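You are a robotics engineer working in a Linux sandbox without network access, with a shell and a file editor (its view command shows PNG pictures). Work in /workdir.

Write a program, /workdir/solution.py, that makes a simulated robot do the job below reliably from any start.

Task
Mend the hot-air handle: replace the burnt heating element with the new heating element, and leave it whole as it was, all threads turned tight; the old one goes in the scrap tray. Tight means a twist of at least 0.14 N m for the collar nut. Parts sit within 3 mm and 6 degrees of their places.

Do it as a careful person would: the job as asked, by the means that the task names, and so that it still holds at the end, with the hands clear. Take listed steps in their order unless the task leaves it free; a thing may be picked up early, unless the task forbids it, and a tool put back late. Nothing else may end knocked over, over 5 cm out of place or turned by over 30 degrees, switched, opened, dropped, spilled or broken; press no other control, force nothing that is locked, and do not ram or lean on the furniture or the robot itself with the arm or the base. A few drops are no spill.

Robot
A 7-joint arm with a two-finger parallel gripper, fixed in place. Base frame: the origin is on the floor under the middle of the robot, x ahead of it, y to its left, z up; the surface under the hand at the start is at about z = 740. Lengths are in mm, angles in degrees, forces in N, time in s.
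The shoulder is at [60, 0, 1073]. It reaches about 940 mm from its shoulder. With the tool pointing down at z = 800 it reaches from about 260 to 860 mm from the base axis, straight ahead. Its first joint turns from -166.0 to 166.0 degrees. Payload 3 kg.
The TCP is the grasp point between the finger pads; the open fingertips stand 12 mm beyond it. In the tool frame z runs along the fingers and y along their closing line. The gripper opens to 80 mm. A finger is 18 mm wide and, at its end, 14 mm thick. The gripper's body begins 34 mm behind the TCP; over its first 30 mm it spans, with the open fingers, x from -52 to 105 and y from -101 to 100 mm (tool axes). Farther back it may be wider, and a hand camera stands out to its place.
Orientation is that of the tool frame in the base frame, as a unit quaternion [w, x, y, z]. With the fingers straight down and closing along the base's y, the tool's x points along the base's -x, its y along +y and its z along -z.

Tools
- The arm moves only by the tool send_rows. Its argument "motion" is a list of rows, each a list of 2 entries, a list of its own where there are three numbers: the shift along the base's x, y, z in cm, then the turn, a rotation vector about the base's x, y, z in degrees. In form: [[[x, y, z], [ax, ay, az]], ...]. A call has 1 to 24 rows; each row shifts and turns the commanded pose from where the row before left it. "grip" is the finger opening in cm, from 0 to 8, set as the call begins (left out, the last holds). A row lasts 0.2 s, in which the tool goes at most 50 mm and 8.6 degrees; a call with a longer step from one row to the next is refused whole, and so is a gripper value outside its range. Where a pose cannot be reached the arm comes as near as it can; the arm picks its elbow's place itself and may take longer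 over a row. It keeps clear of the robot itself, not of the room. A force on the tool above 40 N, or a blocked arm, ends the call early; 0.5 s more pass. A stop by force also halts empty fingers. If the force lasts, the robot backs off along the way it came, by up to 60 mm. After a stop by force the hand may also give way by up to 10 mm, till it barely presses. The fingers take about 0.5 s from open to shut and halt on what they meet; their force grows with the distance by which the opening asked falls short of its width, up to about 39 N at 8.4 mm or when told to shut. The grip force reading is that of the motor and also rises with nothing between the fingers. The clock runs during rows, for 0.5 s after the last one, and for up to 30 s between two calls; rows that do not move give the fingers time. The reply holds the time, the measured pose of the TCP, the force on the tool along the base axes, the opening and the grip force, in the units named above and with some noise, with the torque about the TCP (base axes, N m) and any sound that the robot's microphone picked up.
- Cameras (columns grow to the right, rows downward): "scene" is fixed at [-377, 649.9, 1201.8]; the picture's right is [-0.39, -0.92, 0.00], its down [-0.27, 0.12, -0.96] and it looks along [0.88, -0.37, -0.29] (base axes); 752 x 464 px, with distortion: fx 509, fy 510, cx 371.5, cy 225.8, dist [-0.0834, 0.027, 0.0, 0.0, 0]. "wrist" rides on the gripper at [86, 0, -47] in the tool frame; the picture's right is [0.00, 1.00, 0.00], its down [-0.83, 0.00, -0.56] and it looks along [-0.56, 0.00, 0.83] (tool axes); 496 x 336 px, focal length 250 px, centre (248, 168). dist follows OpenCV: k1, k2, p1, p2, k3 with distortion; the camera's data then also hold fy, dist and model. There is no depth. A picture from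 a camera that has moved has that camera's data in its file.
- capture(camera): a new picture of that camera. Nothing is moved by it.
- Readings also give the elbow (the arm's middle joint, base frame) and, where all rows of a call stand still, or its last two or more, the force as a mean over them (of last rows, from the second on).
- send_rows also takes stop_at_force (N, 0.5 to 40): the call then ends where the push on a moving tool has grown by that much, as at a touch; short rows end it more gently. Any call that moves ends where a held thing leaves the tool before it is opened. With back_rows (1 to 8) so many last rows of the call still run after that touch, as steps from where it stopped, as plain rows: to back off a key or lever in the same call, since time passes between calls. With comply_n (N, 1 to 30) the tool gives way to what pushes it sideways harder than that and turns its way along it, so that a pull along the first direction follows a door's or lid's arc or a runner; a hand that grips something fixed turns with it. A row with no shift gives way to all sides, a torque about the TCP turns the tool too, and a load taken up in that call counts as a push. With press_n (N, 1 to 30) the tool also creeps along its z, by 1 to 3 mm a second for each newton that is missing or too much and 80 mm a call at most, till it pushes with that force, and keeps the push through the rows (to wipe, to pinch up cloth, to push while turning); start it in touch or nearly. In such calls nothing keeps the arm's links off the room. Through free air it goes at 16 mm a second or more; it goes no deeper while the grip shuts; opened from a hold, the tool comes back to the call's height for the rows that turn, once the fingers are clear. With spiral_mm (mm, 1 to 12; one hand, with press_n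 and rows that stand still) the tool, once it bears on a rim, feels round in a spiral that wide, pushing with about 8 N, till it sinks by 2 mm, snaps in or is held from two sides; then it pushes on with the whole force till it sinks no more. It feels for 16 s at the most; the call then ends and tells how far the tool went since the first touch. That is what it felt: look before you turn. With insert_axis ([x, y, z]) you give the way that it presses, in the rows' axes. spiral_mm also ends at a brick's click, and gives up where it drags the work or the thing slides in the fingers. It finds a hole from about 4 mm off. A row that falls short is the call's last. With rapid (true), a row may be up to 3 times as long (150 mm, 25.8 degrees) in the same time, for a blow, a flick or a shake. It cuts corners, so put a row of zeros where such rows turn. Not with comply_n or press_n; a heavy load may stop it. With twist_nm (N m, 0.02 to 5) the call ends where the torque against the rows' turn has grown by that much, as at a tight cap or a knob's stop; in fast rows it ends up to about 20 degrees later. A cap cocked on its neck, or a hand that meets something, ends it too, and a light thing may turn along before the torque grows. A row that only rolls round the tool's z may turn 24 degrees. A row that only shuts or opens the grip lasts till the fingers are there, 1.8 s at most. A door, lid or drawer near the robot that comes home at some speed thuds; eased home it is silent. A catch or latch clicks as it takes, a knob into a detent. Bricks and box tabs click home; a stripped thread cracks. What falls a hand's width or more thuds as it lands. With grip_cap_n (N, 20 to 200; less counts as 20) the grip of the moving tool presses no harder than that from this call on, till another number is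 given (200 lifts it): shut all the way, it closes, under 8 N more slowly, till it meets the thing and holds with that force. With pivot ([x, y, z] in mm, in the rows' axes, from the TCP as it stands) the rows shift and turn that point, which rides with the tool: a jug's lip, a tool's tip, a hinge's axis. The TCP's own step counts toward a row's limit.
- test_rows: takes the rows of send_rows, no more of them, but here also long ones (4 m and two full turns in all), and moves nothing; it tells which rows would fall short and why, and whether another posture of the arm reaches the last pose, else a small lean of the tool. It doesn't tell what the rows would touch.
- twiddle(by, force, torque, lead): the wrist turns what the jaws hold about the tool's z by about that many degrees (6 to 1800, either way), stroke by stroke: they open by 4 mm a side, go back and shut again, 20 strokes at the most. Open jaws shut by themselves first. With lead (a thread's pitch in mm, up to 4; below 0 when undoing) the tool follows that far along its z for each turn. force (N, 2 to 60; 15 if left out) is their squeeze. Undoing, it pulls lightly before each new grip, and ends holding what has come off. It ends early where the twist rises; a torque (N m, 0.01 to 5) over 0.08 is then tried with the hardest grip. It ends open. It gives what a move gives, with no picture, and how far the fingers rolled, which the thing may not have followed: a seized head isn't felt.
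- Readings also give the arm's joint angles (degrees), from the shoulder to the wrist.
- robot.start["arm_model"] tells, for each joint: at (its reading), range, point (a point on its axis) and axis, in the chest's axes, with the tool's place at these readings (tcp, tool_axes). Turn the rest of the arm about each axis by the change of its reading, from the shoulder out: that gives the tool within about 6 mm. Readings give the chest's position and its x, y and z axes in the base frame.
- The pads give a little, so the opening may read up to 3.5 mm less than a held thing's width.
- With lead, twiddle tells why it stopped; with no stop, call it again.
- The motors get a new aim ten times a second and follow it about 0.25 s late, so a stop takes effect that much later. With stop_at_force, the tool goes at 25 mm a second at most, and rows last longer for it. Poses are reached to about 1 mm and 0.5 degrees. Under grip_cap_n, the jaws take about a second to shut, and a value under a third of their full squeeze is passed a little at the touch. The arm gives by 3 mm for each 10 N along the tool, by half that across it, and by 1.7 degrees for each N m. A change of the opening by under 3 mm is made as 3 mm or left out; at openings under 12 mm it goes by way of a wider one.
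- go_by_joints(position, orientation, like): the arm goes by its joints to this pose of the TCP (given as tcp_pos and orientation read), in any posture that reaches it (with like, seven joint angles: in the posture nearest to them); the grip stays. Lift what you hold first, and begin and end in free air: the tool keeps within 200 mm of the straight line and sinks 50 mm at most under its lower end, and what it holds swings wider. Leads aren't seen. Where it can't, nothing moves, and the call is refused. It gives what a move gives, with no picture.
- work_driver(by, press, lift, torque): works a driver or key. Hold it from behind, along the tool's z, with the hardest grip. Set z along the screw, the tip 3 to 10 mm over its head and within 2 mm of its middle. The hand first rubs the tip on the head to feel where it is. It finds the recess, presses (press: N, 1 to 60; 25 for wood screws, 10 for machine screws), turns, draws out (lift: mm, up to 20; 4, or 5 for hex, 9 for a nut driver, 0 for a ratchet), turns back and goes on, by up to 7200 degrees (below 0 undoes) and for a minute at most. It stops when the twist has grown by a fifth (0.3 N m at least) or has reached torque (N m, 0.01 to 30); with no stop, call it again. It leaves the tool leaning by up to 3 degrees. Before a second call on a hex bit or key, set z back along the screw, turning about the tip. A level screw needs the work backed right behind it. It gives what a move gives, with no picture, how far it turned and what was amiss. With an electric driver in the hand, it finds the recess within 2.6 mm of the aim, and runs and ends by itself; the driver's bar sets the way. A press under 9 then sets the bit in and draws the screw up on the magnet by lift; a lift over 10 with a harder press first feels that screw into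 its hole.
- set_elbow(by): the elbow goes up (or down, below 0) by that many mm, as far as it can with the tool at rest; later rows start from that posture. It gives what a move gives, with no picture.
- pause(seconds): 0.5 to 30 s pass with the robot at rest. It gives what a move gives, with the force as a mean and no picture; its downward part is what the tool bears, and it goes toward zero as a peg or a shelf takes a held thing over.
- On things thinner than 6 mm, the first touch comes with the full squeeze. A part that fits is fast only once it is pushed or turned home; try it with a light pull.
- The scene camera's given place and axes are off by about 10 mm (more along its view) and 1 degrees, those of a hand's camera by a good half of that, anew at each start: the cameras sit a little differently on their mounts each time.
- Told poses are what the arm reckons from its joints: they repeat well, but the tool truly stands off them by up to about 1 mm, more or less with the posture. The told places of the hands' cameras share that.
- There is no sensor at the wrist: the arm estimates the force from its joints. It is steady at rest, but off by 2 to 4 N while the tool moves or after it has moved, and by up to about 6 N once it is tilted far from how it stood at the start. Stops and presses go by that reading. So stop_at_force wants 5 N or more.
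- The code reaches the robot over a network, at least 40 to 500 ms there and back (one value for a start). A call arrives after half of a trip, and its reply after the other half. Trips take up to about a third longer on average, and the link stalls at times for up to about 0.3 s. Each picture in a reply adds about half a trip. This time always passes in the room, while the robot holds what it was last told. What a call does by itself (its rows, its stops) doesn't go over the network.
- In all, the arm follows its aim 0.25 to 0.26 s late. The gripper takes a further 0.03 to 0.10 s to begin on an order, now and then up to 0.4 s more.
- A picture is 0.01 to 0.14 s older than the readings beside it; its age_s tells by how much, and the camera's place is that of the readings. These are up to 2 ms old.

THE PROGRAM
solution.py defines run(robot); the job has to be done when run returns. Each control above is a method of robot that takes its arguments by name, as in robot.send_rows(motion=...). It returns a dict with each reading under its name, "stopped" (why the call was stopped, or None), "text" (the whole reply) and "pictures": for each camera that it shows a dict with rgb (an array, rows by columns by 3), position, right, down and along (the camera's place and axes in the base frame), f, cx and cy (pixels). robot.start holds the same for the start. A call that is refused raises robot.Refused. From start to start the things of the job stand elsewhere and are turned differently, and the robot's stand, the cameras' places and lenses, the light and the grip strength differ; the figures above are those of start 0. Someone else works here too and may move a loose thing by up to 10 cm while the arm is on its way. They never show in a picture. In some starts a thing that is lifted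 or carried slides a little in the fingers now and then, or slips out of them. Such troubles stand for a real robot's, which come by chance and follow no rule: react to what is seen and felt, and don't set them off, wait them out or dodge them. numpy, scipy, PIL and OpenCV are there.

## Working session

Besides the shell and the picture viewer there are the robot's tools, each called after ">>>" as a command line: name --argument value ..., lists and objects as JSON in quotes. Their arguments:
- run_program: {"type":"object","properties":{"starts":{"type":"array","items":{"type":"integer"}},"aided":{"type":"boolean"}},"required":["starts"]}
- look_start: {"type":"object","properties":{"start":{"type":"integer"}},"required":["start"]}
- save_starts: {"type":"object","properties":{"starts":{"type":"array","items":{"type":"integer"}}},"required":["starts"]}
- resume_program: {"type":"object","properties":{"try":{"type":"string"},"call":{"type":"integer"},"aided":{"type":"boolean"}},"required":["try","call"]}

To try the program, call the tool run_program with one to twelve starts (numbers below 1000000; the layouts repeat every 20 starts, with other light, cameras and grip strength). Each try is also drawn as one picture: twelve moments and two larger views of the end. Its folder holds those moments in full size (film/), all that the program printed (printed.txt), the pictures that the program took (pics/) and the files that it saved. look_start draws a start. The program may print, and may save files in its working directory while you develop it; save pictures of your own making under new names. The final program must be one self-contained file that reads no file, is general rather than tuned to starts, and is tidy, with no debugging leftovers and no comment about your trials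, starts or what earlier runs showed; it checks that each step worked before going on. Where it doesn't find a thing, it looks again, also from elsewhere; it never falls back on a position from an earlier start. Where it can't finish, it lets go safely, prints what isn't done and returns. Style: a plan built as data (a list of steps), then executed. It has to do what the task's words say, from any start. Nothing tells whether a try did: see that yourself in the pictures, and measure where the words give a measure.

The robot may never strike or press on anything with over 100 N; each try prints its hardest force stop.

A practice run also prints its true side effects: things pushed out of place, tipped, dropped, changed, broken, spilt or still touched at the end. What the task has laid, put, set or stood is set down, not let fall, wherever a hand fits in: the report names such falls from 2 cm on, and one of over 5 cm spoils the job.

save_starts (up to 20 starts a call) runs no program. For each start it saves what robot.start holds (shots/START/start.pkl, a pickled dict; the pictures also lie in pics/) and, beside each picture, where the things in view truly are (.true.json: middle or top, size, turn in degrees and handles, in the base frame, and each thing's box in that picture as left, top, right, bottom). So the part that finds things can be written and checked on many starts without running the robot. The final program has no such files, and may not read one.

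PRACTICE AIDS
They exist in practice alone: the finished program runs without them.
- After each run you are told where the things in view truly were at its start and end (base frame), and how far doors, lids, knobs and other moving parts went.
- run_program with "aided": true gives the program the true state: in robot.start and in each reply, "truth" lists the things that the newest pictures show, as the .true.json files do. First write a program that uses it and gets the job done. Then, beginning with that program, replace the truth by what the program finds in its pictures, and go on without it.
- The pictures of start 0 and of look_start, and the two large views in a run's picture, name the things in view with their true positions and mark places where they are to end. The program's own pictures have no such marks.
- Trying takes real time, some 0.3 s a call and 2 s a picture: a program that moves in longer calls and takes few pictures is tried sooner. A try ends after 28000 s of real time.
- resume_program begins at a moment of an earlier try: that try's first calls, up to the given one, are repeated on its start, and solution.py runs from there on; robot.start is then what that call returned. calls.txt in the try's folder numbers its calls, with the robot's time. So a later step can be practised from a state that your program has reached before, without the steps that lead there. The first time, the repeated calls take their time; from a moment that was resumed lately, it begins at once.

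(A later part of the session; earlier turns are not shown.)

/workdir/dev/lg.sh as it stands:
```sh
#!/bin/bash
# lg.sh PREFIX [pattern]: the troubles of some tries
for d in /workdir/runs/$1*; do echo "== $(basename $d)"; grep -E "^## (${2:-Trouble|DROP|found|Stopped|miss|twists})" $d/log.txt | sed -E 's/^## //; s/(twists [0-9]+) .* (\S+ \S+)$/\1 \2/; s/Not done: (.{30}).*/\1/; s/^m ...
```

```bash
cd /workdir && sed -n 1,400p src/p5.py
```

```text
# ---------------------------------------------------------------- the job

# Views of the bench: ahead of the handle, to its left, height, and yaw, as seen from the robot.
SURVEY = [(-110, 0, 1070, 0), (-110, 170, 1070, 0), (-40, 120, 1050, -55), (-40, -120, 1050, 55),
          (0, 0, 975, 70), (0, 0, 975, 0), (0, 0, 975, -70)]
SURVEY_SHIFTS = (0, 70, -70)

GENTLE, FIRM, FULL = 20, 30, 200
HOVER = 50.0
NUT_TILT, NUT_OPENING = 60.0, 55.0
SURE_TWIST, LIKELY_TWIST = 0.34, 0.18  # N m; the lower one has to be felt in two strokes running
PICK_TILT, PICK_ALONG, PICK_OPENING, PICK_ROLL = -45.0, 4.0, 26.0, 48.0
TWISTS = (0, 30, -30, 60, -60, 90, -90, 135, -135, 180)
HANDLE = ("grip", "stack")


def first(candidates, trouble):
    for candidate in candidates:
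        return candidate
    raise Trouble(trouble)


def fingertip_drop(tilt):
    """How far below the TCP the fingers end."""
    return 12 * np.cos(np.radians(tilt)) + 9 * abs(np.sin(np.radians(tilt)))


def in_hand(element, tcp, axes):
    """The element's middle, axis and pin-to-pin direction in the tool frame."""
    centre, axis, across = lying_frame(element)
    return (centre - tcp) @ axes, axis @ axes, across @ axes


def lying_grip(lying, hold, yaw, tilt, under):
    """The pose that grips a lying part with the fingertips so far under its axis, or just over the table."""
    pose = make_pose(lying.point(hold), lying.yaw + yaw, tilt)
    height = max(pose[2] - under, TABLE + 1.3) + fingertip_drop(tilt)
    along = tool_axes(pose)[:, 2]
    return moved(pose, along * (height - pose[2]) / along[2])


class Job:
    """The steps of the repair, and what has been found out so far."""

    def __init__(self, robot):
        self.robot, self.arm = robot, Arm(robot)
        self.base = at_height(self.arm.kinematics.shoulder, TABLE)
        self.bench = self.holes = self.taken_from = None
        self.on_handle = {BARREL, SLEEVE, OLD_ELEMENT}
        self.off_centre = self.lean = self.searches = self.turned = 0

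    # ---- looking

    def searching_views(self):
        for camera in ("scene", "wrist"):
            yield View(self.robot.start["pictures"][camera])
        for facing in (0, 45, 90, 135, -45, -90, -135):
            self.arm.travel(make_pose(at_height(self.base + 450 * heading(facing), TRAVEL_HEIGHT + 80), facing))
            yield self.arm.look()
            yield self.arm.look("scene")

    def survey_view(self, handle, ahead, left, height, yaw):
        facing = bearing(handle - self.base)
        point = at_height(handle + ahead * heading(facing) + left * heading(facing + 90), height)
        self.arm.travel(make_pose(point, facing + yaw))
        return self.arm.look()

    def find_handle(self):
        places = square_grid(self.base, 860, 6)
        places = places[np.abs(np.linalg.norm(places - self.base, axis=1) - 590) < 270]
        for view in self.searching_views():
            place = spot_handle(view, places)
            if place is not None:
                views = [self.survey_view(place, *SURVEY[0])]
                place = spot_handle(views[0], square_grid(place, 120, 3))
            if place is None:
                continue
            views += [self.survey_view(place, *where) for where in SURVEY[1:]]
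            mount, handle, yaw, share = calibrate(views, place)
            if share > 0.6:
                facing = bearing(handle - self.base)
                self.arm.mount = mount
                self.arm.bench = self.bench = Bench(handle, facing + wrap(yaw - facing, 90), views)
                return
        raise Trouble("the handle was not found")

    def survey(self, shift=0, lost=None):
        """Map the bench anew, from the first viewpoints or from beside them."""
        lowest = self.bench.posts["stack"][2] + 30 + (lost.length if lost else 0)
        views = [self.survey_view(self.bench.handle, ahead, left + shift, max(height, lowest), yaw)
                 for ahead, left, height, yaw in SURVEY]
        if lost:
            self.bench.find_part(lost, views, 0.55 if shift else 0.35)
        self.bench.update(views)

    def look_for(self, part):
        """Search the bench for a part whose place is not known; if it is not seen there, it is felt for on the handle."""
        if part in self.on_handle or part.name in self.bench.obstacles:
            return
        self.survey(SURVEY_SHIFTS[self.searches % len(SURVEY_SHIFTS)], part)
        self.searches += 1
        if part.name not in self.bench.obstacles:
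            self.restack(self.on_handle | {part})

    def lose(self, part, trouble):
        self.bench.take(part.name)
        raise Trouble(f"the {part.name} {trouble}")

    def look_at(self, points, yaw, leeway, ignore, tilt=0, nearest=120):
        """A close picture of some points, taken as nearly as may be toward the given heading; or None."""
        middle, cover = np.mean(points, 0), self.arm.cover
        options = lattice(nearest + np.array([0, 40, 90, 150]), range(-leeway, leeway + 1, 15), [-20, 0, 20, 35])
        for distance, twist, lean in sorted(options, key=lambda o: o[0] + 0.7 * abs(o[1]) + abs(o[2] - tilt)):
            pose = make_pose(middle, yaw + twist, lean)
            axes = tool_axes(pose)
            pose[:3] -= axes @ (CAMERA_PLACE + CAMERA_AXIS * distance)
            rays = np.linspace(points, np.tile(pose[:3] + axes @ CAMERA_PLACE, (len(points), 1)), 40)[2:].reshape(-1, 3)
            if (self.arm.room(pose, cover) > 12 and self.bench.clearance(rays, ignore).min() > 0
                    and self.arm.entry(pose, cover)):
                self.arm.travel(pose)
                return self.arm.look()
        return None

    # ---- gripping and setting down

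    def usable(self, pose, opening, ignore=(), spare=0.0):
        """Whether the hand fits at a pose and can come down to it."""
        cover = hand_balls(opening)
        return (self.arm.room(pose, cover, ignore) >= spare
                and self.arm.reaches([moved(pose, UP * HOVER), pose], cover, ignore) is not None)

    def hover(self, pose, opening):
        if opening < self.arm.opening:
            self.arm.open(opening)
        self.arm.travel(moved(pose, UP * HOVER))
        self.arm.open(opening)

    def descend(self, pose):
        """Bring the open fingers down round something."""
        if not self.arm.slide(self.arm.near(pose), 5, stop_at_force=10):
            raise Trouble("the fingers met something on their way down")
        self.arm.trim()

    def grip(self, width, force, name):
        if abs(self.arm.close(force) - width) > 1.9:
            self.arm.open(width + 16)
            raise Trouble(f"the {name} was not between the fingers")

    def take(self, part, pose, width, force=GENTLE):
        """Come down on a part, shut the fingers on it, and note where it came from."""
        arm = self.arm
        self.bench.take(part.name)
        self.descend(pose)
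        self.grip(width, force, part.name)
        arm.held, self.taken_from, self.lean, self.searches = part, arm.pose.copy(), pose[4], 0
        self.off_centre = (arm.pose[:3] - arm.tcp) @ arm.axes[:, 0]

    def touch_down(self, pose, doubt):
        """Lower what is held until it bears; `pose` is where that should be."""
        arm = self.arm
        pose = arm.near(pose)
        if arm.slide(moved(pose, UP * doubt), 4, stop_at_force=7) or arm.slide(moved(pose, UP * doubt), 1, stop_at_force=8):
            return not arm.slide(moved(pose, -UP * (doubt + 3)), 0.7, stop_at_force=5)
        return True

    def set_down(self, pose, doubt, opening):
        """Carry what is held to a pose, and let it go once it bears there."""
        self.arm.travel(moved(pose, UP * HOVER))
        self.arm.look()  # dbg
        if not self.touch_down(pose, doubt):
            raise Trouble(f"the {self.arm.held.name} found nothing to rest on")
        print("touch", self.arm.tcp - pose[:3])  # dbg
        self.arm.open(opening)

    def feel_in(self, touch, depth, doubt, fit, tries):
        """Lower what is held at spot after spot, the likeliest first, until it goes in."""
        arm, offsets = self.arm, square_grid(np.zeros(3), 3.5 * doubt, 0.1)
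        belief = np.exp(-0.5 * (np.linalg.norm(offsets, axis=1) / doubt) ** 2)
        above = touch[2] + 2.5
        if not arm.slide(moved(touch, UP * 2.5), 2, stop_at_force=6):
            above = arm.tcp[2] + 3
            arm.go(make_pose(at_height(touch, above), *touch[3:]), 5)
        errors = [arm.tcp - arm.pose[:3]]
        for _ in range(tries):
            aim = moved(touch, (offsets[belief.argmax()] - np.mean(errors[-4:], 0)) * [1, 1, 0])
            arm.go(make_pose(at_height(aim, above), *touch[3:]), 5)
            errors.append(arm.tcp - arm.pose[:3])
            inside = moved(aim, -UP * depth)
            if arm.slide(inside, 0.6, stop_at_force=5) or arm.tcp[2] < touch[2] - 0.8 and arm.slide(inside, 0.6, stop_at_force=9):
                print("in", arm.tcp - touch[:3])  # dbg
                return True
            print("miss", arm.tcp - touch[:3], offsets[belief.argmax()], errors[-1])  # dbg
            missed = np.linalg.norm((offsets + touch[:3] - arm.tcp)[:, :2], axis=1)
            belief *= 1 - 0.9 * np.exp(-(missed / fit) ** 4)
            arm.go(make_pose(at_height(arm.tcp, above), *touch[3:]), 5)
        return False

    def get_clear(self):
        """After trouble: back away, and set down what is still held."""
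        arm, part = self.arm, self.arm.held
        arm.take_over()
        if arm.pose[2] < TRAVEL_HEIGHT - 70:
            arm.slide(moved(arm.pose, 60 * UP), 5, stop_at_force=25)
        if part and self.taken_from is None and part.bore:
            self.park(part)
        elif part:
            if self.taken_from is None:
                self.taken_from = self.leaning_pose(part, [(spot, self.bench.yaw + 180) for spot in self.parking_spots()])
            self.set_down(self.taken_from, 8, arm.opening + 12)
            arm.rise(HOVER)
        arm.withdraw()

    # ---- the collar nut

    def nut_pose(self, swing, height):
        facing = bearing(self.bench.handle - self.base)
        return self.arm.near(make_pose(at_height(self.bench.handle, height), facing + swing, NUT_TILT))

    def nut_standoff(self, swing):
        pose = self.nut_pose(swing, NUT_TOP + 15)
        return moved(pose, -70 * tool_axes(pose)[:, 2])

    def nut_sweep(self):
        """The widest swing of the hand round the nut that the arm and the bench allow."""
        cover = hand_balls(NUT_OPENING)
        for low, high in ((35, 135), (40, 120), (45, 105), (55, 100), (-110, -45)):
            middle = self.nut_pose((low + high) / 2, NUT_TOP - 5)
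            ends = (self.arm.reaches([self.nut_standoff((low + high) / 2), middle, moved(middle, yaw=side * (high - low) / 2)],
                                     cover, HANDLE) for side in (-1, 1))
            if all(joints is not None and self.arm.kinematics.margin(joints) > 20 for joints in ends):
                return low, high
        raise Trouble("there is no room to turn the collar nut")

    def reach_nut(self, swing, height):
        self.arm.travel(self.nut_standoff(swing))
        self.arm.open(NUT_OPENING)
        if not self.arm.slide(self.nut_pose(swing, height), 5, stop_at_force=12):
            raise Trouble("the fingers met something on their way to the nut")

    def grip_nut(self, swing, height, force):
        self.arm.go(self.nut_pose(swing, height))
        self.arm.trim()
        self.grip(2 * NUT_RADIUS - 0.6, force, "collar nut")

    def leave_nut(self, swing):
        self.arm.go(self.nut_pose(swing, self.arm.pose[2]))
        self.arm.go(self.nut_standoff(swing), 15)

    def unscrew_nut(self):
        """Turn the nut stroke by stroke until a light pull lifts it."""
        arm, (low, high) = self.arm, self.nut_sweep()
        height, rise = NUT_TOP - 5.5, NUT_PITCH * (high - low) / 360
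        self.reach_nut((low + high) / 2, height)
        for _ in range(2000 // (high - low)):
            self.grip_nut(low, height, FIRM)
            arm.slide(moved(arm.pose, UP * rise, high - low))
            height, before = min(height + rise, NUT_TOP), arm.tcp[2]
            arm.slide(moved(arm.pose, UP * 3.5))
            free = arm.tcp[2] - before > 2
            arm.slide(moved(arm.pose, -UP * 3.5))
            arm.open(NUT_OPENING)
            if free:
                self.turned = 0
                return self.leave_nut((low + high) / 2)
        raise Trouble("the collar nut does not come loose")

    def tighten_nut(self):
        """Turn the nut stroke by stroke until the hand feels it hold against the turn."""
        arm, (low, high) = self.arm, self.nut_sweep()
        twists = [0]

        def height():
            return NUT_TOP - 0.5 - min(NUT_PITCH * self.turned / 360, 5)

        def tight():
            return twists[-1] > SURE_TWIST or min(twists[-2:]) > LIKELY_TWIST

        self.reach_nut((low + high) / 2, height())
        while not tight() and len(twists) < 2200 / (high - low):
            self.grip_nut(high, height(), FIRM if twists[-1] > 0.1 or self.turned > 900 else GENTLE)
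            arm.slide(moved(arm.pose, -UP * 1.5))
            arm.slide(moved(arm.pose, -UP * NUT_PITCH * (high - low) / 360, low - high))
            self.turned, gripped = self.turned + high - low, arm.read("ft_torque")[2]
            arm.open(NUT_OPENING)
            twists.append(gripped - arm.read("ft_torque")[2])
        print("twists", self.turned, *np.round(twists, 2))  # dbg
        self.leave_nut((low + high) / 2)
        arm.look()  # dbg
        if not tight():
            raise Trouble("the collar nut does not get tight")
        if self.turned < 720:
            self.unscrew_nut()
            raise Trouble("the collar nut got tight too early")

    # ---- parts that stand

    def restack(self, parts):
        self.on_handle = parts
        self.bench.stand("stack", self.bench.handle, 12, max([SOCKET_TOP] + [part.seat + part.length for part in parts]))

    def upright_pose(self, point, opening, ignore, tilts=(0,)):
        """A pose with the fingers down at a point."""
        poses = (make_pose(point, self.bench.yaw + twist, tilt) for tilt in tilts for twist in TWISTS)
        return first((pose for pose in poses if self.usable(pose, opening, ignore, 1)), "there is no room for the hand")

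    def carry_upright(self, part):
        self.arm.load = balls(np.outer(np.linspace(0, part.grip - 4, 5), -UP @ self.arm.axes), part.radius)

    def take_off(self, part):
        """Lift a part off the handle from above."""
        arm = self.arm
        pose = self.upright_pose(at_height(self.bench.handle, part.seat + part.grip), part.width + 20, ("stack",))
        self.hover(pose, part.width + 20)
        self.restack(self.on_handle - {part})
        self.take(part, pose, part.width)
        self.taken_from = None
        arm.look()  # dbg
        if not arm.slide(moved(arm.pose, UP * 12), 2, stop_at_force=32):
            arm.open(part.width + 20)
            self.restack(self.on_handle | {part})
            raise Trouble(f"the {part.name} does not come off")
        arm.rise(self.bench.posts["stack"][2] - part.seat + 8, 10)
        self.carry_upright(part)
        arm.look()  # dbg

    def check_standing(self, part):
        """Look down on a part that should stand on the bench; returns where to grip it."""
        place, _, top = self.bench.posts[part.name]
        found = fit_bore(self.arm.look(), at_height(place, top), part.bore)
        if found is None:
            self.lose(part, "does not stand where it should")
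        self.bench.stand(part.name, found, part.radius, top)
        return found - UP * (part.length - part.grip)

    def take_up(self, part):
        """Lift a part that stands on the bench."""
        place, _, top = self.bench.posts[part.name]
        point = at_height(place, top - part.length + part.grip)
        pose = self.upright_pose(point, part.width + 20, (part.name,), (0, -15, 15))
        self.hover(pose, part.width + 20)
        pose[:3] = self.check_standing(part)
        self.take(part, pose, part.width)
        self.arm.rise(40, 8)
        self.carry_upright(part)

    def fetch(self, part):
        """Get the barrel or the sleeve upright into the hand, wherever it is."""
        self.look_for(part)
        for _ in range(3):
            if part.name in self.bench.lying:
                self.stand_up(part)
                self.look_for(part)
        if part.name in self.bench.lying:
            raise Trouble(f"the {part.name} could not be stood up")
        if part in self.on_handle:
            self.take_off(part)
        else:
            self.take_up(part)

    def parking_spots(self):
        """Free spots on the robot's side of the handle and away from the new element, the best first."""
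        bench = self.bench
        liked = bench.handle + np.array([-140, -90]) @ bench.axes

        def cost(spot):
            crowding = sum(max(0, 190 - np.linalg.norm(spot - lying.centre)) for lying in bench.lying.values())
            return np.linalg.norm(spot - liked) + 4 * crowding + 4 * max(0, 480 - np.linalg.norm(spot - self.base))

        return sorted(bench.free_spots(35), key=cost)

    def park(self, part):
        """Stand the held part on a free spot."""
        poses = (make_pose(spot + UP * part.grip, self.bench.yaw + twist, self.lean)
                 for spot in self.parking_spots() for twist in (0, 90, -90))
        pose = first((pose for pose in poses if self.usable(pose, part.width + 20, spare=20)), f"there is no place for the {part.name}")
        self.set_down(pose, 4, part.width + 20)
        self.bench.stand(part.name, self.arm.tcp, part.radius, TABLE + part.length)
        self.arm.go(self.arm.near(moved(pose, UP * HOVER)), 15)
        self.check_standing(part)

    def set_aside(self, part):
        self.fetch(part)
        self.park(part)

    def put_back(self, part):
        """Fetch a part and slide it down over what stands on the handle."""
        arm, bench = self.arm, self.bench
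        self.fetch(part)
        seated = self.upright_pose(at_height(bench.handle, part.seat + part.grip), part.width + 20, ("stack",), [self.lean])
        seated = moved(seated, -self.off_centre * tool_axes(seated)[:, 0])
        touch = moved(seated, UP * (bench.posts["stack"][2] - part.seat))
        arm.travel(moved(touch, UP * 20))
        arm.look()  # dbg
        if not self.feel_in(arm.near(touch), 8, 0.8, 0.6, 14):
            raise Trouble(f"the {part.name} does not go on")
        self.touch_down(make_pose(at_height(arm.pose, seated[2]), *arm.pose[3:]), 3)
        short = arm.tcp[2] - seated[2]
        print("seated", arm.tcp - seated[:3], arm.sounds, self.off_centre)  # dbg
        if short > 15:
            raise Trouble(f"the {part.name} sticks on its way down")
```

```bash
cd /workdir && sed -n 401,800p src/p5.py; cat dev/harness.py
```

```text
        arm.open(part.width + 20)
        self.restack(self.on_handle | {part})
        arm.go(make_pose(at_height(arm.pose, seated[2] + HOVER), *arm.pose[3:]), 15)
        if abs(short) > 2:
            top = at_height(bench.handle, part.seat + part.length)
            found = fit_bore(arm.look(), top, part.bore, 0.4)
            if found is None or np.linalg.norm(found - top) > 2.5:
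                raise Trouble(f"the {part.name} is not down in its place")

    # ---- parts that lie

    def any_grips(self, lying):
        """Grips for a lying part, the plainest first: the opening, the skew, and the values for lying_grip."""
        part = lying.part
        options = lattice([0, 15, -15, 28, -28, 38, -38], np.arange(-45, 46, 2.5), lying.holds, [0, 180], [9, 5.5, 2])
        costs = np.abs(options) @ [1, 1 / 3, 1 / 2, 0, -4] + 50 * (options[:, 1] % 15 > 0)
        for skew, tilt, hold, flip, under in options[np.argsort(costs, kind="stable")]:
            if part is BARREL and (skew or not 0 <= tilt * heading(flip)[0] <= (15 if lying.by_nozzle else 45)):
                continue
            turned = lying.point(hold) + 3 * UP + np.outer(np.linspace(-28, 28, 7) - hold, heading(lying.yaw + skew))
            if skew and self.bench.clearance(turned, (part.name, "mat")).min() < part.width / 2:
                continue
            for play in (6, 4):
                opening = (lying.width + 24 * abs(heading(skew)[1])) / heading(skew)[0] + 2 * play
                if self.usable(lying_grip(lying, hold, flip + skew, tilt, under), opening, (part.name,), 0.4):
                    yield opening, skew, (hold, flip + skew, tilt, under)

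    def lift_lying(self, lying, pose, opening):
        self.hover(pose, opening)
        self.arm.look()  # dbg
        self.take(lying.part, pose, lying.width, FIRM if lying.part is BARREL else GENTLE)
        self.arm.look()  # dbg
        self.arm.rise(40, 8)

    def relay(self, lying, places):
        """Lay a lying part at the first of some (point, heading) places that the hand reaches."""
        arm, part = self.arm, lying.part
        opening, skew, (hold, yaw, tilt, under) = first(self.any_grips(lying), f"there is no room to grip the {part.name}")
        grip = lying_grip(lying, hold, yaw, tilt, under)
        under = min(under, lying.point(hold)[2] - lying.centre[2] + lying.rest - 1.5)
        goals = ((lying_grip(goal, hold, yaw - skew, tilt, under), goal) for goal in (lying.laid(*place) for place in places))
        pose, goal = first((found for found in goals if self.usable(found[0], lying.width + 9, (part.name,))),
                           f"there is no place to lay the {part.name}")
        print("grip", grip, opening, hold, skew, "lay", pose)  # dbg
        self.lift_lying(lying, grip, opening)
        arm.load = balls((np.array([goal.point(along) for along in (-20, 0, 20)]) - pose[:3]) @ tool_axes(pose), part.radius + 8)
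        self.set_down(pose, 2, lying.width + 9)
        arm.rise(HOVER)
        return goal

    def open_places(self, lying, suits):
        """Places on the open table where a part would lie as a test wants it."""
        liked = self.bench.handle + np.array([-110, 130]) @ self.bench.axes
        spots = self.bench.free_spots(lying.part.length / 2 + 18)
        for spot in sorted(spots, key=lambda spot: np.linalg.norm(spot - liked) + abs(np.linalg.norm(spot - self.base) - 540))[:60]:
            for twist in (-90, 90, -60, 60, -120, 120, 180, -30, 30, 0):
                yaw = bearing(spot - self.base) + twist
                if suits(lying.laid(spot, yaw)):
                    yield spot, yaw

    def raising_grips(self, lying, spare):
        """Grips near a lying part's top from which the hand can lean over until the part stands."""
        part = lying.part
        ways = [lying] if part is BARREL else [lying, lying._replace(yaw=lying.yaw + 180, rise=-lying.rise)]
        for way, under in itertools.product(ways, (9, 5.5)):
            pose = lying_grip(way, lying.holds[-1], 0, 20, under)
            if self.usable(pose, lying.width + 14, (part.name,), 0.4) and self.elbow_room(pose, part) > spare:
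                yield way, pose

    def elbow_room(self, pose, part):
        """How far the hand stays from all but the table and the part."""
        points = pose[:3] + hand_balls(part.width + 14)[:, :3] @ tool_axes(pose).T
        return self.bench.clearance(points, (part.name,)).min()

    def stand_up(self, part):
        """Stand a lying barrel or sleeve on its foot."""
        arm, bench, lying = self.arm, self.bench, self.bench.lying[part.name]
        if not any(self.raising_grips(lying, 0)):
            self.relay(lying, self.open_places(lying, lambda new: any(self.raising_grips(new, 20))))
            return
        lying, grip = next(self.raising_grips(lying, 0))
        foot = (lying.point(part.length / 2) - grip[:3]) @ tool_axes(grip)
        opening = lying.width + 24

        def poses():
            for lean, spot, twist in itertools.product((0, 7, 14), self.parking_spots()[:40], (180, 135, -135, 90, -90)):
                pose = make_pose(spot, bearing(spot - self.base) + twist, max(grip[4] - 90 - lying.rise + lean, -84))
                yield spot, moved(pose, -tool_axes(pose) @ foot)

        spot, pose = first((found for found in poses() if self.usable(found[1], opening, (part.name,), 2)
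                            and self.elbow_room(found[1], part) > 12), f"there is no place to stand the {part.name}")
        print("raise", grip, pose)  # dbg
        self.lift_lying(lying, grip, lying.width + 14)
        arm.load = balls(np.linspace(0, 0.8, 4)[:, None] * foot, part.radius)
        self.set_down(pose, 8, opening)
        bench.stand(part.name, spot, part.radius, TABLE + part.length)
        arm.look()  # dbg
        arm.go(moved(arm.pose, 15 * UP - 45 * tool_axes(arm.pose)[:, 2]), 8)

    # ---- the old element

    def tray(self):
        for shift in SURVEY_SHIFTS:
            if self.bench.tray is None:
                self.survey(shift)
        if self.bench.tray is None:
            raise Trouble("the scrap tray was not found")
        return self.bench.tray

    def tray_places(self):
        """Points and headings at which an element lies clear of the tray's walls, the most central first."""
        centre, yaw = self.tray()
        for twist, ahead, left in sorted(lattice(range(0, 360, 30), [-20, 0, 20], [-12, 0, 12]),
                                         key=lambda o: abs(wrap(o[0], 180)) / 4 + abs(o[1]) / 4 + abs(o[2]) / 2):
            middle = at_height(centre + ahead * heading(yaw) + left * heading(yaw + 90), TRAY_FLOOR)
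            axis = middle + UP * 10 + np.outer(np.linspace(-27, 27, 5), heading(yaw + twist))
            if self.bench.clearance(axis, ("tray floor", OLD_ELEMENT.name)).min() > 11:
                yield middle, yaw + twist

    def leaning_pose(self, part, places):
        """A pose in which an element held by its top leans on the floor, so that it lies down at one of the places."""
        poses = (make_pose(middle - 27 * heading(yaw) + UP * 1.5, yaw, tilt) for tilt in (-40, -30, -20) for middle, yaw in places)
        poses = (moved(pose, -part.grip * tool_axes(pose)[:, 2]) for pose in poses)
        return first((pose for pose in poses if self.usable(pose, part.width + 10, spare=3)), f"there is no place for the {part.name}")

    def lean_in_tray(self, part):
        for _ in range(2):
            pose = self.leaning_pose(part, list(self.tray_places()))
            self.arm.travel(moved(pose, UP * HOVER))
            if self.bench.tray_is_there(self.arm.look()):
                self.set_down(pose, 4, part.width + 10)
                return self.arm.rise(HOVER)
            self.bench.tray = None
        raise Trouble("the scrap tray is not where it was seen")

    def scrap_old_element(self):
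        bench, part = self.bench, OLD_ELEMENT
        self.look_for(part)
        if part in self.on_handle:
            self.take_off(part)
            self.lean_in_tray(part)
        else:
            lying = bench.lying[part.name]
            if bench.floor(lying.centre) == TRAY_FLOOR and (abs(lying.rise) < 12 or not any(self.any_grips(lying))):
                return
            self.relay(lying, self.tray_places())
        view = self.look_at([at_height(bench.tray[0], TRAY_TOP)], self.arm.pose[3], 180, (), -20, 160)
        if view is None or not bench.tray_holds(view, part):
            raise Trouble("the old element is not seen in the scrap tray")

    # ---- the new element

    def find_holes(self):
        top = at_height(self.bench.handle, SOCKET_TOP)
        for yaw in (0, 90, -90):
            view = self.look_at([top], self.bench.yaw + yaw, 45, HANDLE, -20)
            if view is not None:
                _, self.holes, share = fit_socket([view], top)
                print("holes", self.holes - self.bench.yaw, share)  # dbg
                if share > 0.6:
                    return
        raise Trouble("the socket's holes were not seen")

    def note_element(self, element):
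        self.bench.lay(Lying(NEW_ELEMENT, element[:3], element[3]))
        return self.bench.lying[NEW_ELEMENT.name]

    def locate_element(self):
        """[x, y, z, yaw, rise, roll] of the lying element, from two close pictures."""
        ignore, lying = (NEW_ELEMENT.name,), self.bench.lying[NEW_ELEMENT.name]
        ends = np.array([lying.point(along) for along in (-24, 0, 24)]) + 4 * UP
        views = [self.look_at(ends, self.bench.yaw + 50 * self.searches, 180, ignore)]
        facing = self.arm.pose[3]
        for side in sorted((75, -75), key=lambda side: abs(wrap(facing + side - self.bench.yaw))):
            if views[0] is not None and len(views) < 2:
                views += filter(None, [self.look_at(ends, facing + side, 30, ignore)])
        element = views[0] and fit_lying_element(views, lying.centre, lying.yaw)
        if element is None:
            self.lose(NEW_ELEMENT, "is not where it was seen")
        return element

    def pick_way(self, centre, pin_yaw):
        """Two viewpoints, a pose overhead and the leaning grip from which the element can be turned upright."""
        point = at_height(centre + PICK_ALONG * heading(pin_yaw), TABLE + fingertip_drop(PICK_TILT) + 1.3)
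        grip = make_pose(point, pin_yaw + 180, PICK_TILT)
        views = [moved(grip, 32 * UP - 42 * heading(pin_yaw) + side * 30 * heading(pin_yaw + 90)) for side in (1, -1)]
        return [*views, moved(grip, HOVER * UP), grip]

    def can_pick(self, lying, spare):
        """Whether the element lies on the bare table with room to roll it and to grip it leaning."""
        way, cover = self.pick_way(lying.centre, lying.yaw), hand_balls(PICK_OPENING + 4)
        if (abs(lying.centre[2] - TABLE - BODY_RADIUS) > 1.5 or self.elbow_room(way[-1], lying.part) < spare
                or self.bench.clearance(lying.centre + np.outer([-24, 0, 28], heading(lying.yaw)), (lying.part.name,)).min() < 22):
            return False
        joints = self.arm.reaches(way, cover, (lying.part.name,))
        return joints is not None and self.arm.kinematics.margin(joints) > 20

    def plug_poses(self, held, socket):
        """Both poses in which the held element's pins just touch their holes."""
        centre, axis, across = held
        tilt = np.degrees(np.arctan2(axis[0], axis[2]))
        yaw = self.holes - bearing(tool_axes(make_pose(socket, 0, tilt)) @ across)
        for pose in (make_pose(socket, yaw, tilt), make_pose(socket, yaw + 180, tilt)):
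            yield moved(pose, -tool_axes(pose) @ (centre + axis * (BODY_LENGTH / 2 + PIN_LENGTH)))

    def plug_pose(self, held):
        """How much play the arm has in the better of them, and that pose."""
        plays = [(0, 0, None)]
        for pose in self.plug_poses(held, at_height(self.bench.handle, SOCKET_TOP)):
            joints = self.arm.reaches([moved(pose, UP * 35), moved(pose, -UP * 4)], hand_balls(PICK_OPENING), HANDLE)
            if joints is not None:
                plays.append((self.arm.kinematics.margin(joints), len(plays), pose))
        return max(plays)[::2]

    def measure_element(self, element):
        """Measure the element from the posture in which it is gripped."""
        views = []
        for pose in self.pick_way(element[:3], element[3])[:2]:
            self.arm.travel(pose)
            views.append(self.arm.look())
        found = fit_lying_element(views, element[:3], element[3])
        if found is None or abs(wrap(found[3] - element[3])) > 20:
            self.lose(NEW_ELEMENT, "is no longer where it was")
        element, share = fit_element(views, found, [1, 1, 1, 1, 0.2, 8])
        print("stereo", element, share)  # dbg
        self.note_element(element)
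        return element

    def roll_element(self, element, angle):
        """Roll the element about its axis under the shut fingertips."""
        arm, way = self.arm, -BODY_RADIUS * np.radians(angle) * heading(element[3] + 90)
        pose = make_pose(element[:3] - way / 2 + UP * (BODY_RADIUS + fingertip_drop(PICK_TILT)), element[3] + 180, PICK_TILT)
        arm.travel(moved(pose, UP * 20))
        arm.close(GENTLE)
        if self.touch_down(pose, 3):
            arm.slide(moved(arm.pose, -UP * 1.5))
            arm.slide(moved(arm.pose, 2 * way), 2)
        arm.rise(20, 3)
        arm.open(PICK_OPENING)
        return element + np.r_[way, 0, 0, angle]

    def ready_element(self):
        """Lay and roll the element so that its pins can be seen apart in the hand and brought over their holes."""
        element = self.locate_element()
        lying = self.note_element(element)
        if not self.can_pick(lying, 6):
            self.bench.lay(self.relay(lying, self.open_places(lying, lambda new: self.can_pick(new, 25))))
            element = self.locate_element()

        def play(roll, doubt):
            grip = self.pick_way(element[:3], element[3])[-1]
            return min(self.plug_pose(in_hand(np.r_[element[:5], roll + k * doubt], grip[:3], tool_axes(grip)))[0] for k in (-1, 1))

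        for _ in range(5):
            element = self.measure_element(element)
            roll = wrap(element[5], 180)
            if abs(abs(roll) - PICK_ROLL) < 13 and play(roll, 6) > 14:
                return element
            goal = max((PICK_ROLL, -PICK_ROLL), key=lambda goal: min(play(goal, 10), 22) - abs(wrap(goal - roll, 180)) / 100)
            element = self.roll_element(element, wrap(goal - roll, 180))
        raise Trouble("the new element does not roll as it should")

    def plug_element(self, element):
        """Pick the lying element up, turn it upright and set its pins in the socket."""
        arm, grip = self.arm, self.pick_way(element[:3], element[3])[-1]
        self.hover(grip, PICK_OPENING)
        self.take(NEW_ELEMENT, grip, NEW_ELEMENT.width, FULL)
        first_view, hand = arm.look(), (arm.tcp, arm.axes)
        element, share = fit_held_element([first_view], element)
        print("held", element, share)  # dbg
        held = in_hand(element, *hand)
        pose = self.plug_pose(held)[1]
        if share < 0.6 or pose is None:
            raise Trouble("the new element does not sit well in the fingers")
        arm.rise(40, 8)
        arm.look()  # dbg
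        arm.load = balls(held[0] + np.outer([-24, 0, 24], held[1]), 10)
        views, above = [], moved(pose, 35 * UP)
        for side in (30, -30):
            arm.travel(above)
            arm.follow(moved(above, side * heading(pose[3] + 90)), arm.cover)
            views.append(arm.look())
        socket, _, share = fit_socket(views, at_height(self.bench.handle, SOCKET_TOP), self.holes)
        print("socket", socket - self.bench.handle, _ - self.holes, share, pose)  # dbg
        if share < 0.7:
            raise Trouble("the socket was not seen well")
        for view in views:  # measure the element again, as if the hand had not moved
            view.place, view.axes = first_view.place, first_view.axes
        element, share = fit_held_element(views, element)
        print("held again", element, share)  # dbg
        if share > 0.55:
            held = in_hand(element, *hand)
        pose = arm.near(min(self.plug_poses(held, socket), key=lambda other: abs(wrap(other[3] - pose[3]))))
        arm.go(moved(pose, 25 * UP))
        if not self.feel_in(pose, 4.5, 0.7, 0.45, 14):
            raise Trouble("the pins did not find their holes")
        arm.open(PICK_OPENING)
        self.restack({NEW_ELEMENT})
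        arm.go(moved(arm.pose, 10 * UP - 55 * tool_axes(arm.pose)[:, 2]), 12)

    def press_element(self):
        """Push on the element's top with the shut fingertips until it snaps home."""
        arm, part = self.arm, NEW_ELEMENT
        pose = self.upright_pose(at_height(self.bench.handle, part.seat + part.length + fingertip_drop(0)), 0, ("stack",))
        arm.travel(moved(pose, UP * 30))
        arm.close(GENTLE)
        if not self.touch_down(pose, 5):
            self.restack(set())
            raise Trouble("the new element does not stand in the socket")
        print("top", arm.tcp - pose[:3])  # dbg
        before = arm.lift
        for _ in range(20):
            if arm.sounds[-1:] == ["snap"] or arm.lift - before > 28:
                break
            arm.slide(moved(arm.pose, -UP), 0.5)
        print("pressed", arm.sounds, arm.tcp - pose[:3], arm.lift - before)  # dbg
        home = arm.sounds[-1:] == ["snap"] or arm.tcp[2] < pose[2] + 1.2
        arm.rise(40, 6)
        if not home:
            raise Trouble("the new element does not go home")
        arm.sounds.clear()

    def fit_new_element(self):
        self.look_for(NEW_ELEMENT)
        if NEW_ELEMENT not in self.on_handle:
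            self.plug_element(self.ready_element())
        self.press_element()

    def check_element(self):
        """If the element was heard to come loose under the sleeve or the barrel, go back and press it again."""
        if "pop" in self.arm.sounds:
            for part in (BARREL, SLEEVE):
                if part in self.on_handle:
                    self.set_aside(part)
            self.press_element()
        for part in (SLEEVE, BARREL):
            if part not in self.on_handle:
                self.put_back(part)
        if "pop" in self.arm.sounds:
            raise Trouble("the new element has come loose")

    def finish(self):
        self.arm.withdraw()


PLAN = [
    ("find the handle and map the bench", Job.find_handle),
    ("unscrew the collar nut", Job.unscrew_nut),
    ("see what has moved meanwhile", Job.survey),
    ("stand the barrel aside, with the nut on it", Job.set_aside, BARREL),
    ("stand the sleeve aside", Job.set_aside, SLEEVE),
    ("lay the burnt element in the scrap tray", Job.scrap_old_element),
    ("see what has moved meanwhile", Job.survey),
    ("look how the socket's holes lie", Job.find_holes),
    ("plug the new element in and press it home", Job.fit_new_element),
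    ("put the sleeve back", Job.put_back, SLEEVE),
    ("put the barrel back", Job.put_back, BARREL),
    ("make sure that the element has stayed home", Job.check_element),
    ("screw the collar nut tight", Job.tighten_nut),
    ("take the hand clear", Job.finish),
]
ATTEMPTS = 8


def carry_out(job, step, arguments):
    """Do one step, getting clear and beginning it again after trouble; returns whether it was done."""
    for _ in range(ATTEMPTS):
        try:
            step(job, *arguments)
            return True
        except Exception as trouble:  # a refused call or a failed fit is met like any other trouble
            print(f"Trouble: {trouble}.")
        for _ in range(3):
            try:
                job.get_clear()
                break
            except Exception as trouble:
                print(f"Trouble in getting clear: {trouble}.")
    return False


def run(robot):
    warnings.simplefilter("ignore", RuntimeWarning)
    job = Job(robot)
    for index, (_, step, *arguments) in enumerate(PLAN):
        if not carry_out(job, step, arguments):
            print("Stopped. Not done: " + "; ".join(title for title, *_ in PLAN[index:]) + ".")
            return
    print("The handle is mended.")


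# ======== dev harness
import pickle, os, sys, time, traceback, builtins
np.set_printoptions(precision=1, suppress=True, linewidth=200)
class Rec:
    def __init__(s, robot, replay=None):
        s.r = robot; s.calls = []; s.replay = replay or []
        s.start = s.replay[0][2] if s.replay else robot.start
        s.calls.append(('start', {}, s.start)); s.Refused = robot.Refused; s.log = open('log.txt', 'w')
    def __getattr__(s, name):
        def f(**k):
            n = len(s.calls)
            if n < len(s.replay):
                assert s.replay[n][0] == name, (n, name, s.replay[n][0])
                r = s.replay[n][2]
            else:
                try: r = getattr(s.r, name)(**k)
                except s.Refused as e:
                    s.log.write(f'{n} {name} REFUSED {e}\n'); raise
            s.calls.append((name, k, r))
            fr = sys._getframe(1); st = []
            while fr and len(st) < 6:
                if fr.f_code.co_name not in ('run', '_run', '<module>', 'send', 'follow'): st.append(fr.f_code.co_name)
                else:
                    if fr.f_code.co_name in ('run', '_run'): break
                fr = fr.f_back
            kk = {a: b for a, b in k.items() if a not in ('motion', 'position', 'orientation', 'like')}
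            if name == 'capture':
                tr = [(t['name'][:12], t['centre'], t['yaw'], t.get('tilt')) for t in r.get('truth') or [] if any(w in t['name'] for w in ('element', 'nut', 'barrel', 'sleeve'))]
                s.log.write(f"{n} PIC {'<'.join(st)} {tr}\n")
            else:
                s.log.write(f"{n} t{r['t']} {'<'.join(st)} {kk} p{r['tcp_pos']} F{r['ft_force']} Tz{r['ft_torque'][2]} w{r['gripper_width']} q{np.int32(r['joint angles'])} {r['stopped'] or ''} {r.get('heard') or ''}\n")
            s.log.flush(); return r
        return f
_run = run
def run(robot):
    replay = pickle.load(open(REPLAY[0] + '/calls.pkl', 'rb'))[:REPLAY[1] + 1] if REPLAY else None
    rec = Rec(robot, replay)
    def pr(*a):
        rec.log.write('## ' + ' '.join(str(x) for x in a) + '\n')
        e = sys.exc_info()[1]
        if e is not None and not isinstance(e, Trouble): rec.log.write('## TRACE ' + traceback.format_exc()[-700:] + '\n'); builtins.print('TRACE', repr(e))
        if a and str(a[0]).startswith(SHOW): builtins.print(*a)
    globals()['print'] = pr
    try: _run(rec)
    except Exception: builtins.print(traceback.format_exc()[-900:])
    finally:
        if hasattr(robot, 'send_rows'): pickle.dump(rec.calls, open('calls.pkl', 'wb'))
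REPLAY = None
SHOW = ('Stopped', 'Trouble', 'The handle')
```

```bash
cd /workdir && bash dev/lg.sh 037
```

```text
== 037_start55
miss
twists 1100 -0.02 0.37
== 037_start56
miss
twists 1100 -0.05 0.63
== 037_start57
Trouble: the barrel sticks on its way down.
found barrel [321.1 431.6 778. ] [  0. -90.   0.] 0.74 [52 50 49]
twists 1080 0.0 0.45
== 037_start58
twists 1500 0.21 0.2
== 037_start63
miss
twists 1100 0.06 0.5
== 037_start64
Trouble: the old element has slipped out of the fingers.
found old element [326.  636.6 885. ] [  0. -90.   0.] 0.54 [20 17 10]
twists 1140 0.21 0.23
== 037_start66
Trouble: the sleeve has slipped out of the fingers.
found sleeve [524.6 150.5 767. ] [  0. -90.   0.] 0.68 [40 18 18]
3 miss
twists 1400 0.12 0.56
== 037_start67
Trouble: the barrel has slipped out of the fingers.
found barrel [987.1  12.6 759. ] [51.8 22.2 19.2] 0.23 [23 21 17]
twists 1600 0.2 0.29
== 037_start68
twists 1100 0.06 0.36
== 037_start73
Trouble: the new element was not between the fingers.
found new element [454.  783.3 748.5] [80.4 -2.5  0. ] 0.55 [38 11 11]
twists 1080 -0.13 0.45
```

```bash
cd /workdir && for s in 55 56 57 58 63 64 66 67 68 73; do echo "$s $(grep '^## twists' runs/037_start$s/log.txt | cut -c10-200)"; done; echo; grep -n -B14 -A10 "sticks on" runs/037_start57/log.txt | cut -c1-230
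```

```text
55  1100 0.0 -0.02 -0.02 -0.01 -0.02 -0.02 0.06 0.07 -0.07 -0.04 -0.02 0.37
56  1100 0.0 -0.09 0.05 0.01 -0.03 -0.03 -0.02 -0.02 -0.04 0.06 -0.05 0.63
57  1080 0.0 -0.07 -0.06 -0.02 -0.02 -0.02 0.07 0.04 0.04 -0.03 0.0 0.04 -0.01 -0.01 0.03 -0.01 0.02 0.0 0.45
58  1500 0.0 -0.01 0.07 0.0 0.01 -0.16 -0.06 -0.12 -0.05 0.0 -0.15 0.27 0.06 0.17 0.21 0.2
63  1100 0.0 -0.17 -0.3 0.09 0.0 0.19 -0.03 -0.03 -0.03 -0.01 0.06 0.5
64  1140 0.0 0.08 0.01 -0.19 -0.07 -0.14 -0.22 0.01 0.05 0.0 -0.09 -0.02 -0.19 -0.01 -0.34 -0.06 -0.02 -0.08 0.21 0.23
66  1400 0.0 -0.03 -0.04 -0.05 0.0 0.02 -0.04 -0.01 -0.01 0.02 -0.04 0.21 0.13 0.12 0.56
67  1600 0.0 -0.05 0.03 -0.04 0.2 -0.05 0.01 -0.04 -0.04 0.04 0.07 0.02 -0.01 0.03 0.22 0.18 0.09 -0.04 0.17 0.2 0.29
68  1100 0.0 -0.03 0.0 0.01 0.03 0.0 0.03 -0.06 -0.1 -0.01 0.06 0.36
73  1080 0.0 0.04 -0.02 -0.08 -0.03 -0.05 0.0 0.07 -0.02 -0.11 0.03 -0.04 0.0 -0.03 0.03 -0.03 0.01 -0.13 0.45

411-385 t643.1 slide<descend<take<take_up<fetch<put_back {'stop_at_force': 10} p[320.8, 432.3, 785.9] F[2.6, -1.6, 3.6] Tz0.08 w42.2 q[ 77  26 -16 134  19  21   0]  
412-386 t645.2 close<grip<take<take_up<fetch<put_back {'grip': 0, 'grip_cap_n': 20} p[320.9, 432.2, 786.0] F[2.0, -0.8, 2.1] Tz0.08 w22.0 q[ 77  26 -16 134  18  21   0]  
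413-387 t647.1 slide<go<rise<take_up<fetch<put_back {} p[320.6, 431.9, 826.2] F[1.3, -1.2, -2.2] Tz-0.06 w22.0 q[ 79  19 -19 135  14  26   3]  
414-388 t649.1 slide<go<travel<put_back<carry_out {} p[321.1, 431.9, 976.1] F[0.9, -1.1, -1.8] Tz-0.04 w22.0 q[ 81   0 -22 133   0  46  14]  
415-389 t651.4 slide<go<travel<put_back<carry_out {} p[363.3, 602.7, 977.9] F[-1.2, -1.0, -0.3] Tz0.05 w22.0 q[ 81  28 -21  94  11  59  11]  
416-390 t652.6 look<put_back<carry_out {'seconds': 0.5} p[363.3, 602.6, 978.0] F[-0.6, -0.6, -0.7] Tz0.05 w22.0 q[ 81  28 -21  94  11  59  11]  
417-391 PIC look<put_back<carry_out []
418-392 t655.6 slide<feel_in<put_back<carry_out {'stop_at_force': 6} p[363.7, 602.5, 960.3] F[0.2, -0.5, -0.3] Tz0.03 w22.0 q[ 81  29 -21  95  12  57  10]  
419-393 t656.7 slide<go<feel_in<put_back<carry_out {} p[363.7, 602.5, 960.5] F[0.5, -0.8, -0.3] Tz0.03 w22.0 q[ 81  29 -21  95  12  57  10]  
420-394 t661.2 slide<feel_in<put_back<carry_out {'stop_at_force': 5} p[363.8, 602.5, 949.7] F[0.7, -0.5, 0.8] Tz0.04 w22.0 q[ 81  30 -20  95  12  55  10]  
421-## in [ 0.3  0.3 -8.3]
422-395 t663.9 slide<touch_down<put_back<carry_out {'stop_at_force': 7} p[364.3, 601.8, 921.5] F[0.4, 0.3, 1.5] Tz0.14 w22.0 q[ 81  33 -21  96  14  53   9] stopped in row 10: the force on the tool changed by as much as was asked; 
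423-396 t665.7 slide<touch_down<put_back<carry_out {'stop_at_force': 8} p[363.4, 602.4, 921.2] F[1.3, -0.3, -0.3] Tz-0.03 w22.0 q[ 81  33 -21  96  14  53   9] stopped in row 5: the force on the tool changed by as much as was asked
424-## seated [-0.1  0.2 17.2] [] 0.3300590301026618
425:## Trouble: the barrel sticks on its way down.
426-397 t669.0 slide<get_clear<carry_out {'stop_at_force': 25} p[363.1, 601.6, 981.3] F[0.7, -0.2, -0.5] Tz0.05 w22.0 q[ 81  28 -21  94  11  59  11]  
427-398 t670.2 slide<go<travel<set_down<get_clear<carry_out {} p[363.1, 601.6, 986.1] F[1.2, -0.6, -1.1] Tz-0.02 w22.0 q[ 81  28 -21  94  11  59  11]  
428-399 t672.3 slide<go<travel<set_down<get_clear<carry_out {} p[320.0, 431.5, 985.9] F[1.1, -0.6, -0.4] Tz-0.07 w22.0 q[ 82  -1 -23 133   0  47  15]  
429-400 t674.2 slide<go<travel<set_down<get_clear<carry_out {} p[320.3, 431.5, 836.1] F[0.0, 0.2, 1.0] Tz0.0 w22.0 q[ 82  18 -21 136  14  26   4]  
430-401 t675.4 look<set_down<get_clear<carry_out {'seconds': 0.5} p[320.2, 431.4, 836.0] F[0.1, 0.3, 1.0] Tz-0.01 w22.0 q[ 82  18 -21 136  14  26   4]  
431-402 PIC look<set_down<get_clear<carry_out []
432-403 t678.9 slide<touch_down<set_down<get_clear<carry_out {'stop_at_force': 7} p[320.8, 431.6, 793.8] F[-0.9, -0.2, 1.5] Tz0.0 w22.0 q[ 78  24 -17 135  19  21   0]  
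433-404 t682.9 slide<touch_down<set_down<get_clear<carry_out {'stop_at_force': 5} p[320.5, 432.1, 786.0] F[-1.1, 0.9, 0.4] Tz0.1 w22.0 q[ 78  26 -16 134  19  21   0] stopped in row 16: the force on the tool changed by as much as w
434-## touch [ 0.1 -0.1  0. ]
435-405 t683.8 open<set_down<get_clear<carry_out {'grip': 3.4} p[320.5, 432.1, 786.0] F[-0.9, 0.9, 0.1] Tz0.1 w34.1 q[ 78  26 -16 134  19  21   0]  
```

```bash
cd /workdir && grep -n -B16 -A6 "not between" runs/037_start73/log.txt | cut -c1-250; ls runs/037_start73 | head; cat runs/037_start73/printed.txt | tail -30 | cut -c1-300
```

```text
275-267 t395.9 look<look_at<locate_element<ready_element<fit_new_element<carry_out {'seconds': 0.5} p[443.2, 771.8, 807.2] F[0.1, -2.4, 0.7] Tz0.07 w25.3 q[63 76  1 40 -3 43  4]  
276-268 PIC look<look_at<locate_element<ready_element<fit_new_element<carry_out []
277-269 t398.4 slide<go<travel<look_at<locate_element<ready_element {} p[428.9, 768.6, 805.7] F[0.9, -2.0, -0.2] Tz0.1 w25.3 q[ 80  76 -27  48  -7  39  67]  
278-270 t399.4 look<look_at<locate_element<ready_element<fit_new_element<carry_out {'seconds': 0.5} p[428.9, 768.6, 805.7] F[0.8, -2.1, -0.1] Tz0.11 w25.3 q[ 80  75 -27  48  -7  39  67]  
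279-271 PIC look<look_at<locate_element<ready_element<fit_new_element<carry_out []
280-## lying [443.  766.8 747.1 283.8  -0.2   5. ] 4.73 0.94 0.2
281-## grip [445.8 749.1 759.  435.8  15. ] 41.74957712021108 15.0 -28.0 lay [209.7 612.8 759.4 167.9  15. ]
282-272 t408.4 slide<go<travel<hover<lift_lying<relay {} p[445.6, 749.4, 809.5] F[1.4, -1.8, 0.6] Tz0.08 w25.3 q[ 59  72   6  45  -3  47 -13]  
283-273 t409.3 open<hover<lift_lying<relay<ready_element<fit_new_element {'grip': np.float64(4.174957712021108)} p[445.5, 749.4, 809.5] F[1.1, -1.9, 0.8] Tz0.07 w42.1 q[ 59  72   6  45  -3  47 -13]  
284-274 t410.4 look<lift_lying<relay<ready_element<fit_new_element<carry_out {'seconds': 0.5} p[445.5, 749.4, 809.5] F[1.3, -1.6, 0.8] Tz0.08 w42.1 q[ 59  72   6  45  -3  47 -13]  
285-275 PIC look<lift_lying<relay<ready_element<fit_new_element<carry_out []
286-276 t413.3 slide<descend<take<lift_lying<relay<ready_element {'stop_at_force': 10} p[445.0, 749.0, 758.9] F[0.2, -2.4, 0.7] Tz0.1 w42.1 q[ 59  81   6  35  -3  48 -14]  
287-277 t414.2 trim<descend<take<lift_lying<relay<ready_element {} p[446.3, 749.6, 758.9] F[-0.4, -2.5, 0.0] Tz-0.02 w42.1 q[ 59  83   6  32  -3  49 -14]  
288-278 t416.7 close<grip<take<lift_lying<relay<ready_element {'grip': 0, 'grip_cap_n': 20} p[447.5, 749.9, 767.2] F[1.0, -1.8, 1.4] Tz0.02 w0.7 q[ 59  80   6  36  -3  48 -14] stopped in row 1: the held thing left the tool; the commanded pose is now 
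289-279 t417.5 close<grip<take<lift_lying<relay<ready_element {'grip': 0, 'grip_cap_n': 20} p[447.4, 750.0, 767.2] F[1.1, -1.8, 1.4] Tz0.02 w0.7 q[ 59  80   6  36  -3  48 -14]  
290-280 t418.4 open<grip<take<lift_lying<relay<ready_element {'grip': 3.1} p[447.3, 750.1, 767.2] F[0.9, -1.7, 1.3] Tz0.01 w30.6 q[ 59  80   6  36  -3  48 -14]  
291:## Trouble: the new element was not between the fingers.
292-281 t421.6 slide<get_clear<carry_out {'stop_at_force': 25} p[448.0, 750.4, 827.1] F[0.3, -2.2, -0.1] Tz-0.11 w30.6 q[ 58  70   7  46  -3  48 -13]  
293-282 t424.2 slide<go<<genexpr><withdraw<get_clear<carry_out {} p[372.8, 604.0, 1069.8] F[0.5, -1.6, 0.8] Tz-0.01 w30.6 q[ 55  24   8  86  -3  70 -11]  
294-283 t425.8 slide<go<travel<survey_view<survey<look_for {} p[312.9, 504.1, 1069.8] F[0.6, -1.8, 0.6] Tz0.02 w30.6 q[ 54   2   9 115   0  62   0]  
295-284 t426.9 look<survey_view<survey<look_for<fit_new_element<carry_out {'seconds': 0.5} p[313.0, 504.3, 1069.8] F[0.5, -2.0, 0.6] Tz0.02 w30.6 q[ 54   3   9 115   0  62   0]  
296-285 PIC look<survey_view<survey<look_for<fit_new_element<carry_out []
297-286 t428.8 slide<go<travel<survey_view<survey<look_for {} p[160.2, 580.0, 1069.0] F[1.2, -1.3, 0.3] Tz0.04 w30.6 q[ 63   7  17 109  -2  63  18]  
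calls.pkl
calls.txt
film
film.png
log.txt
pics
printed.txt
solution.py
Trouble: the new element was not between the fingers.
The handle is mended.
```

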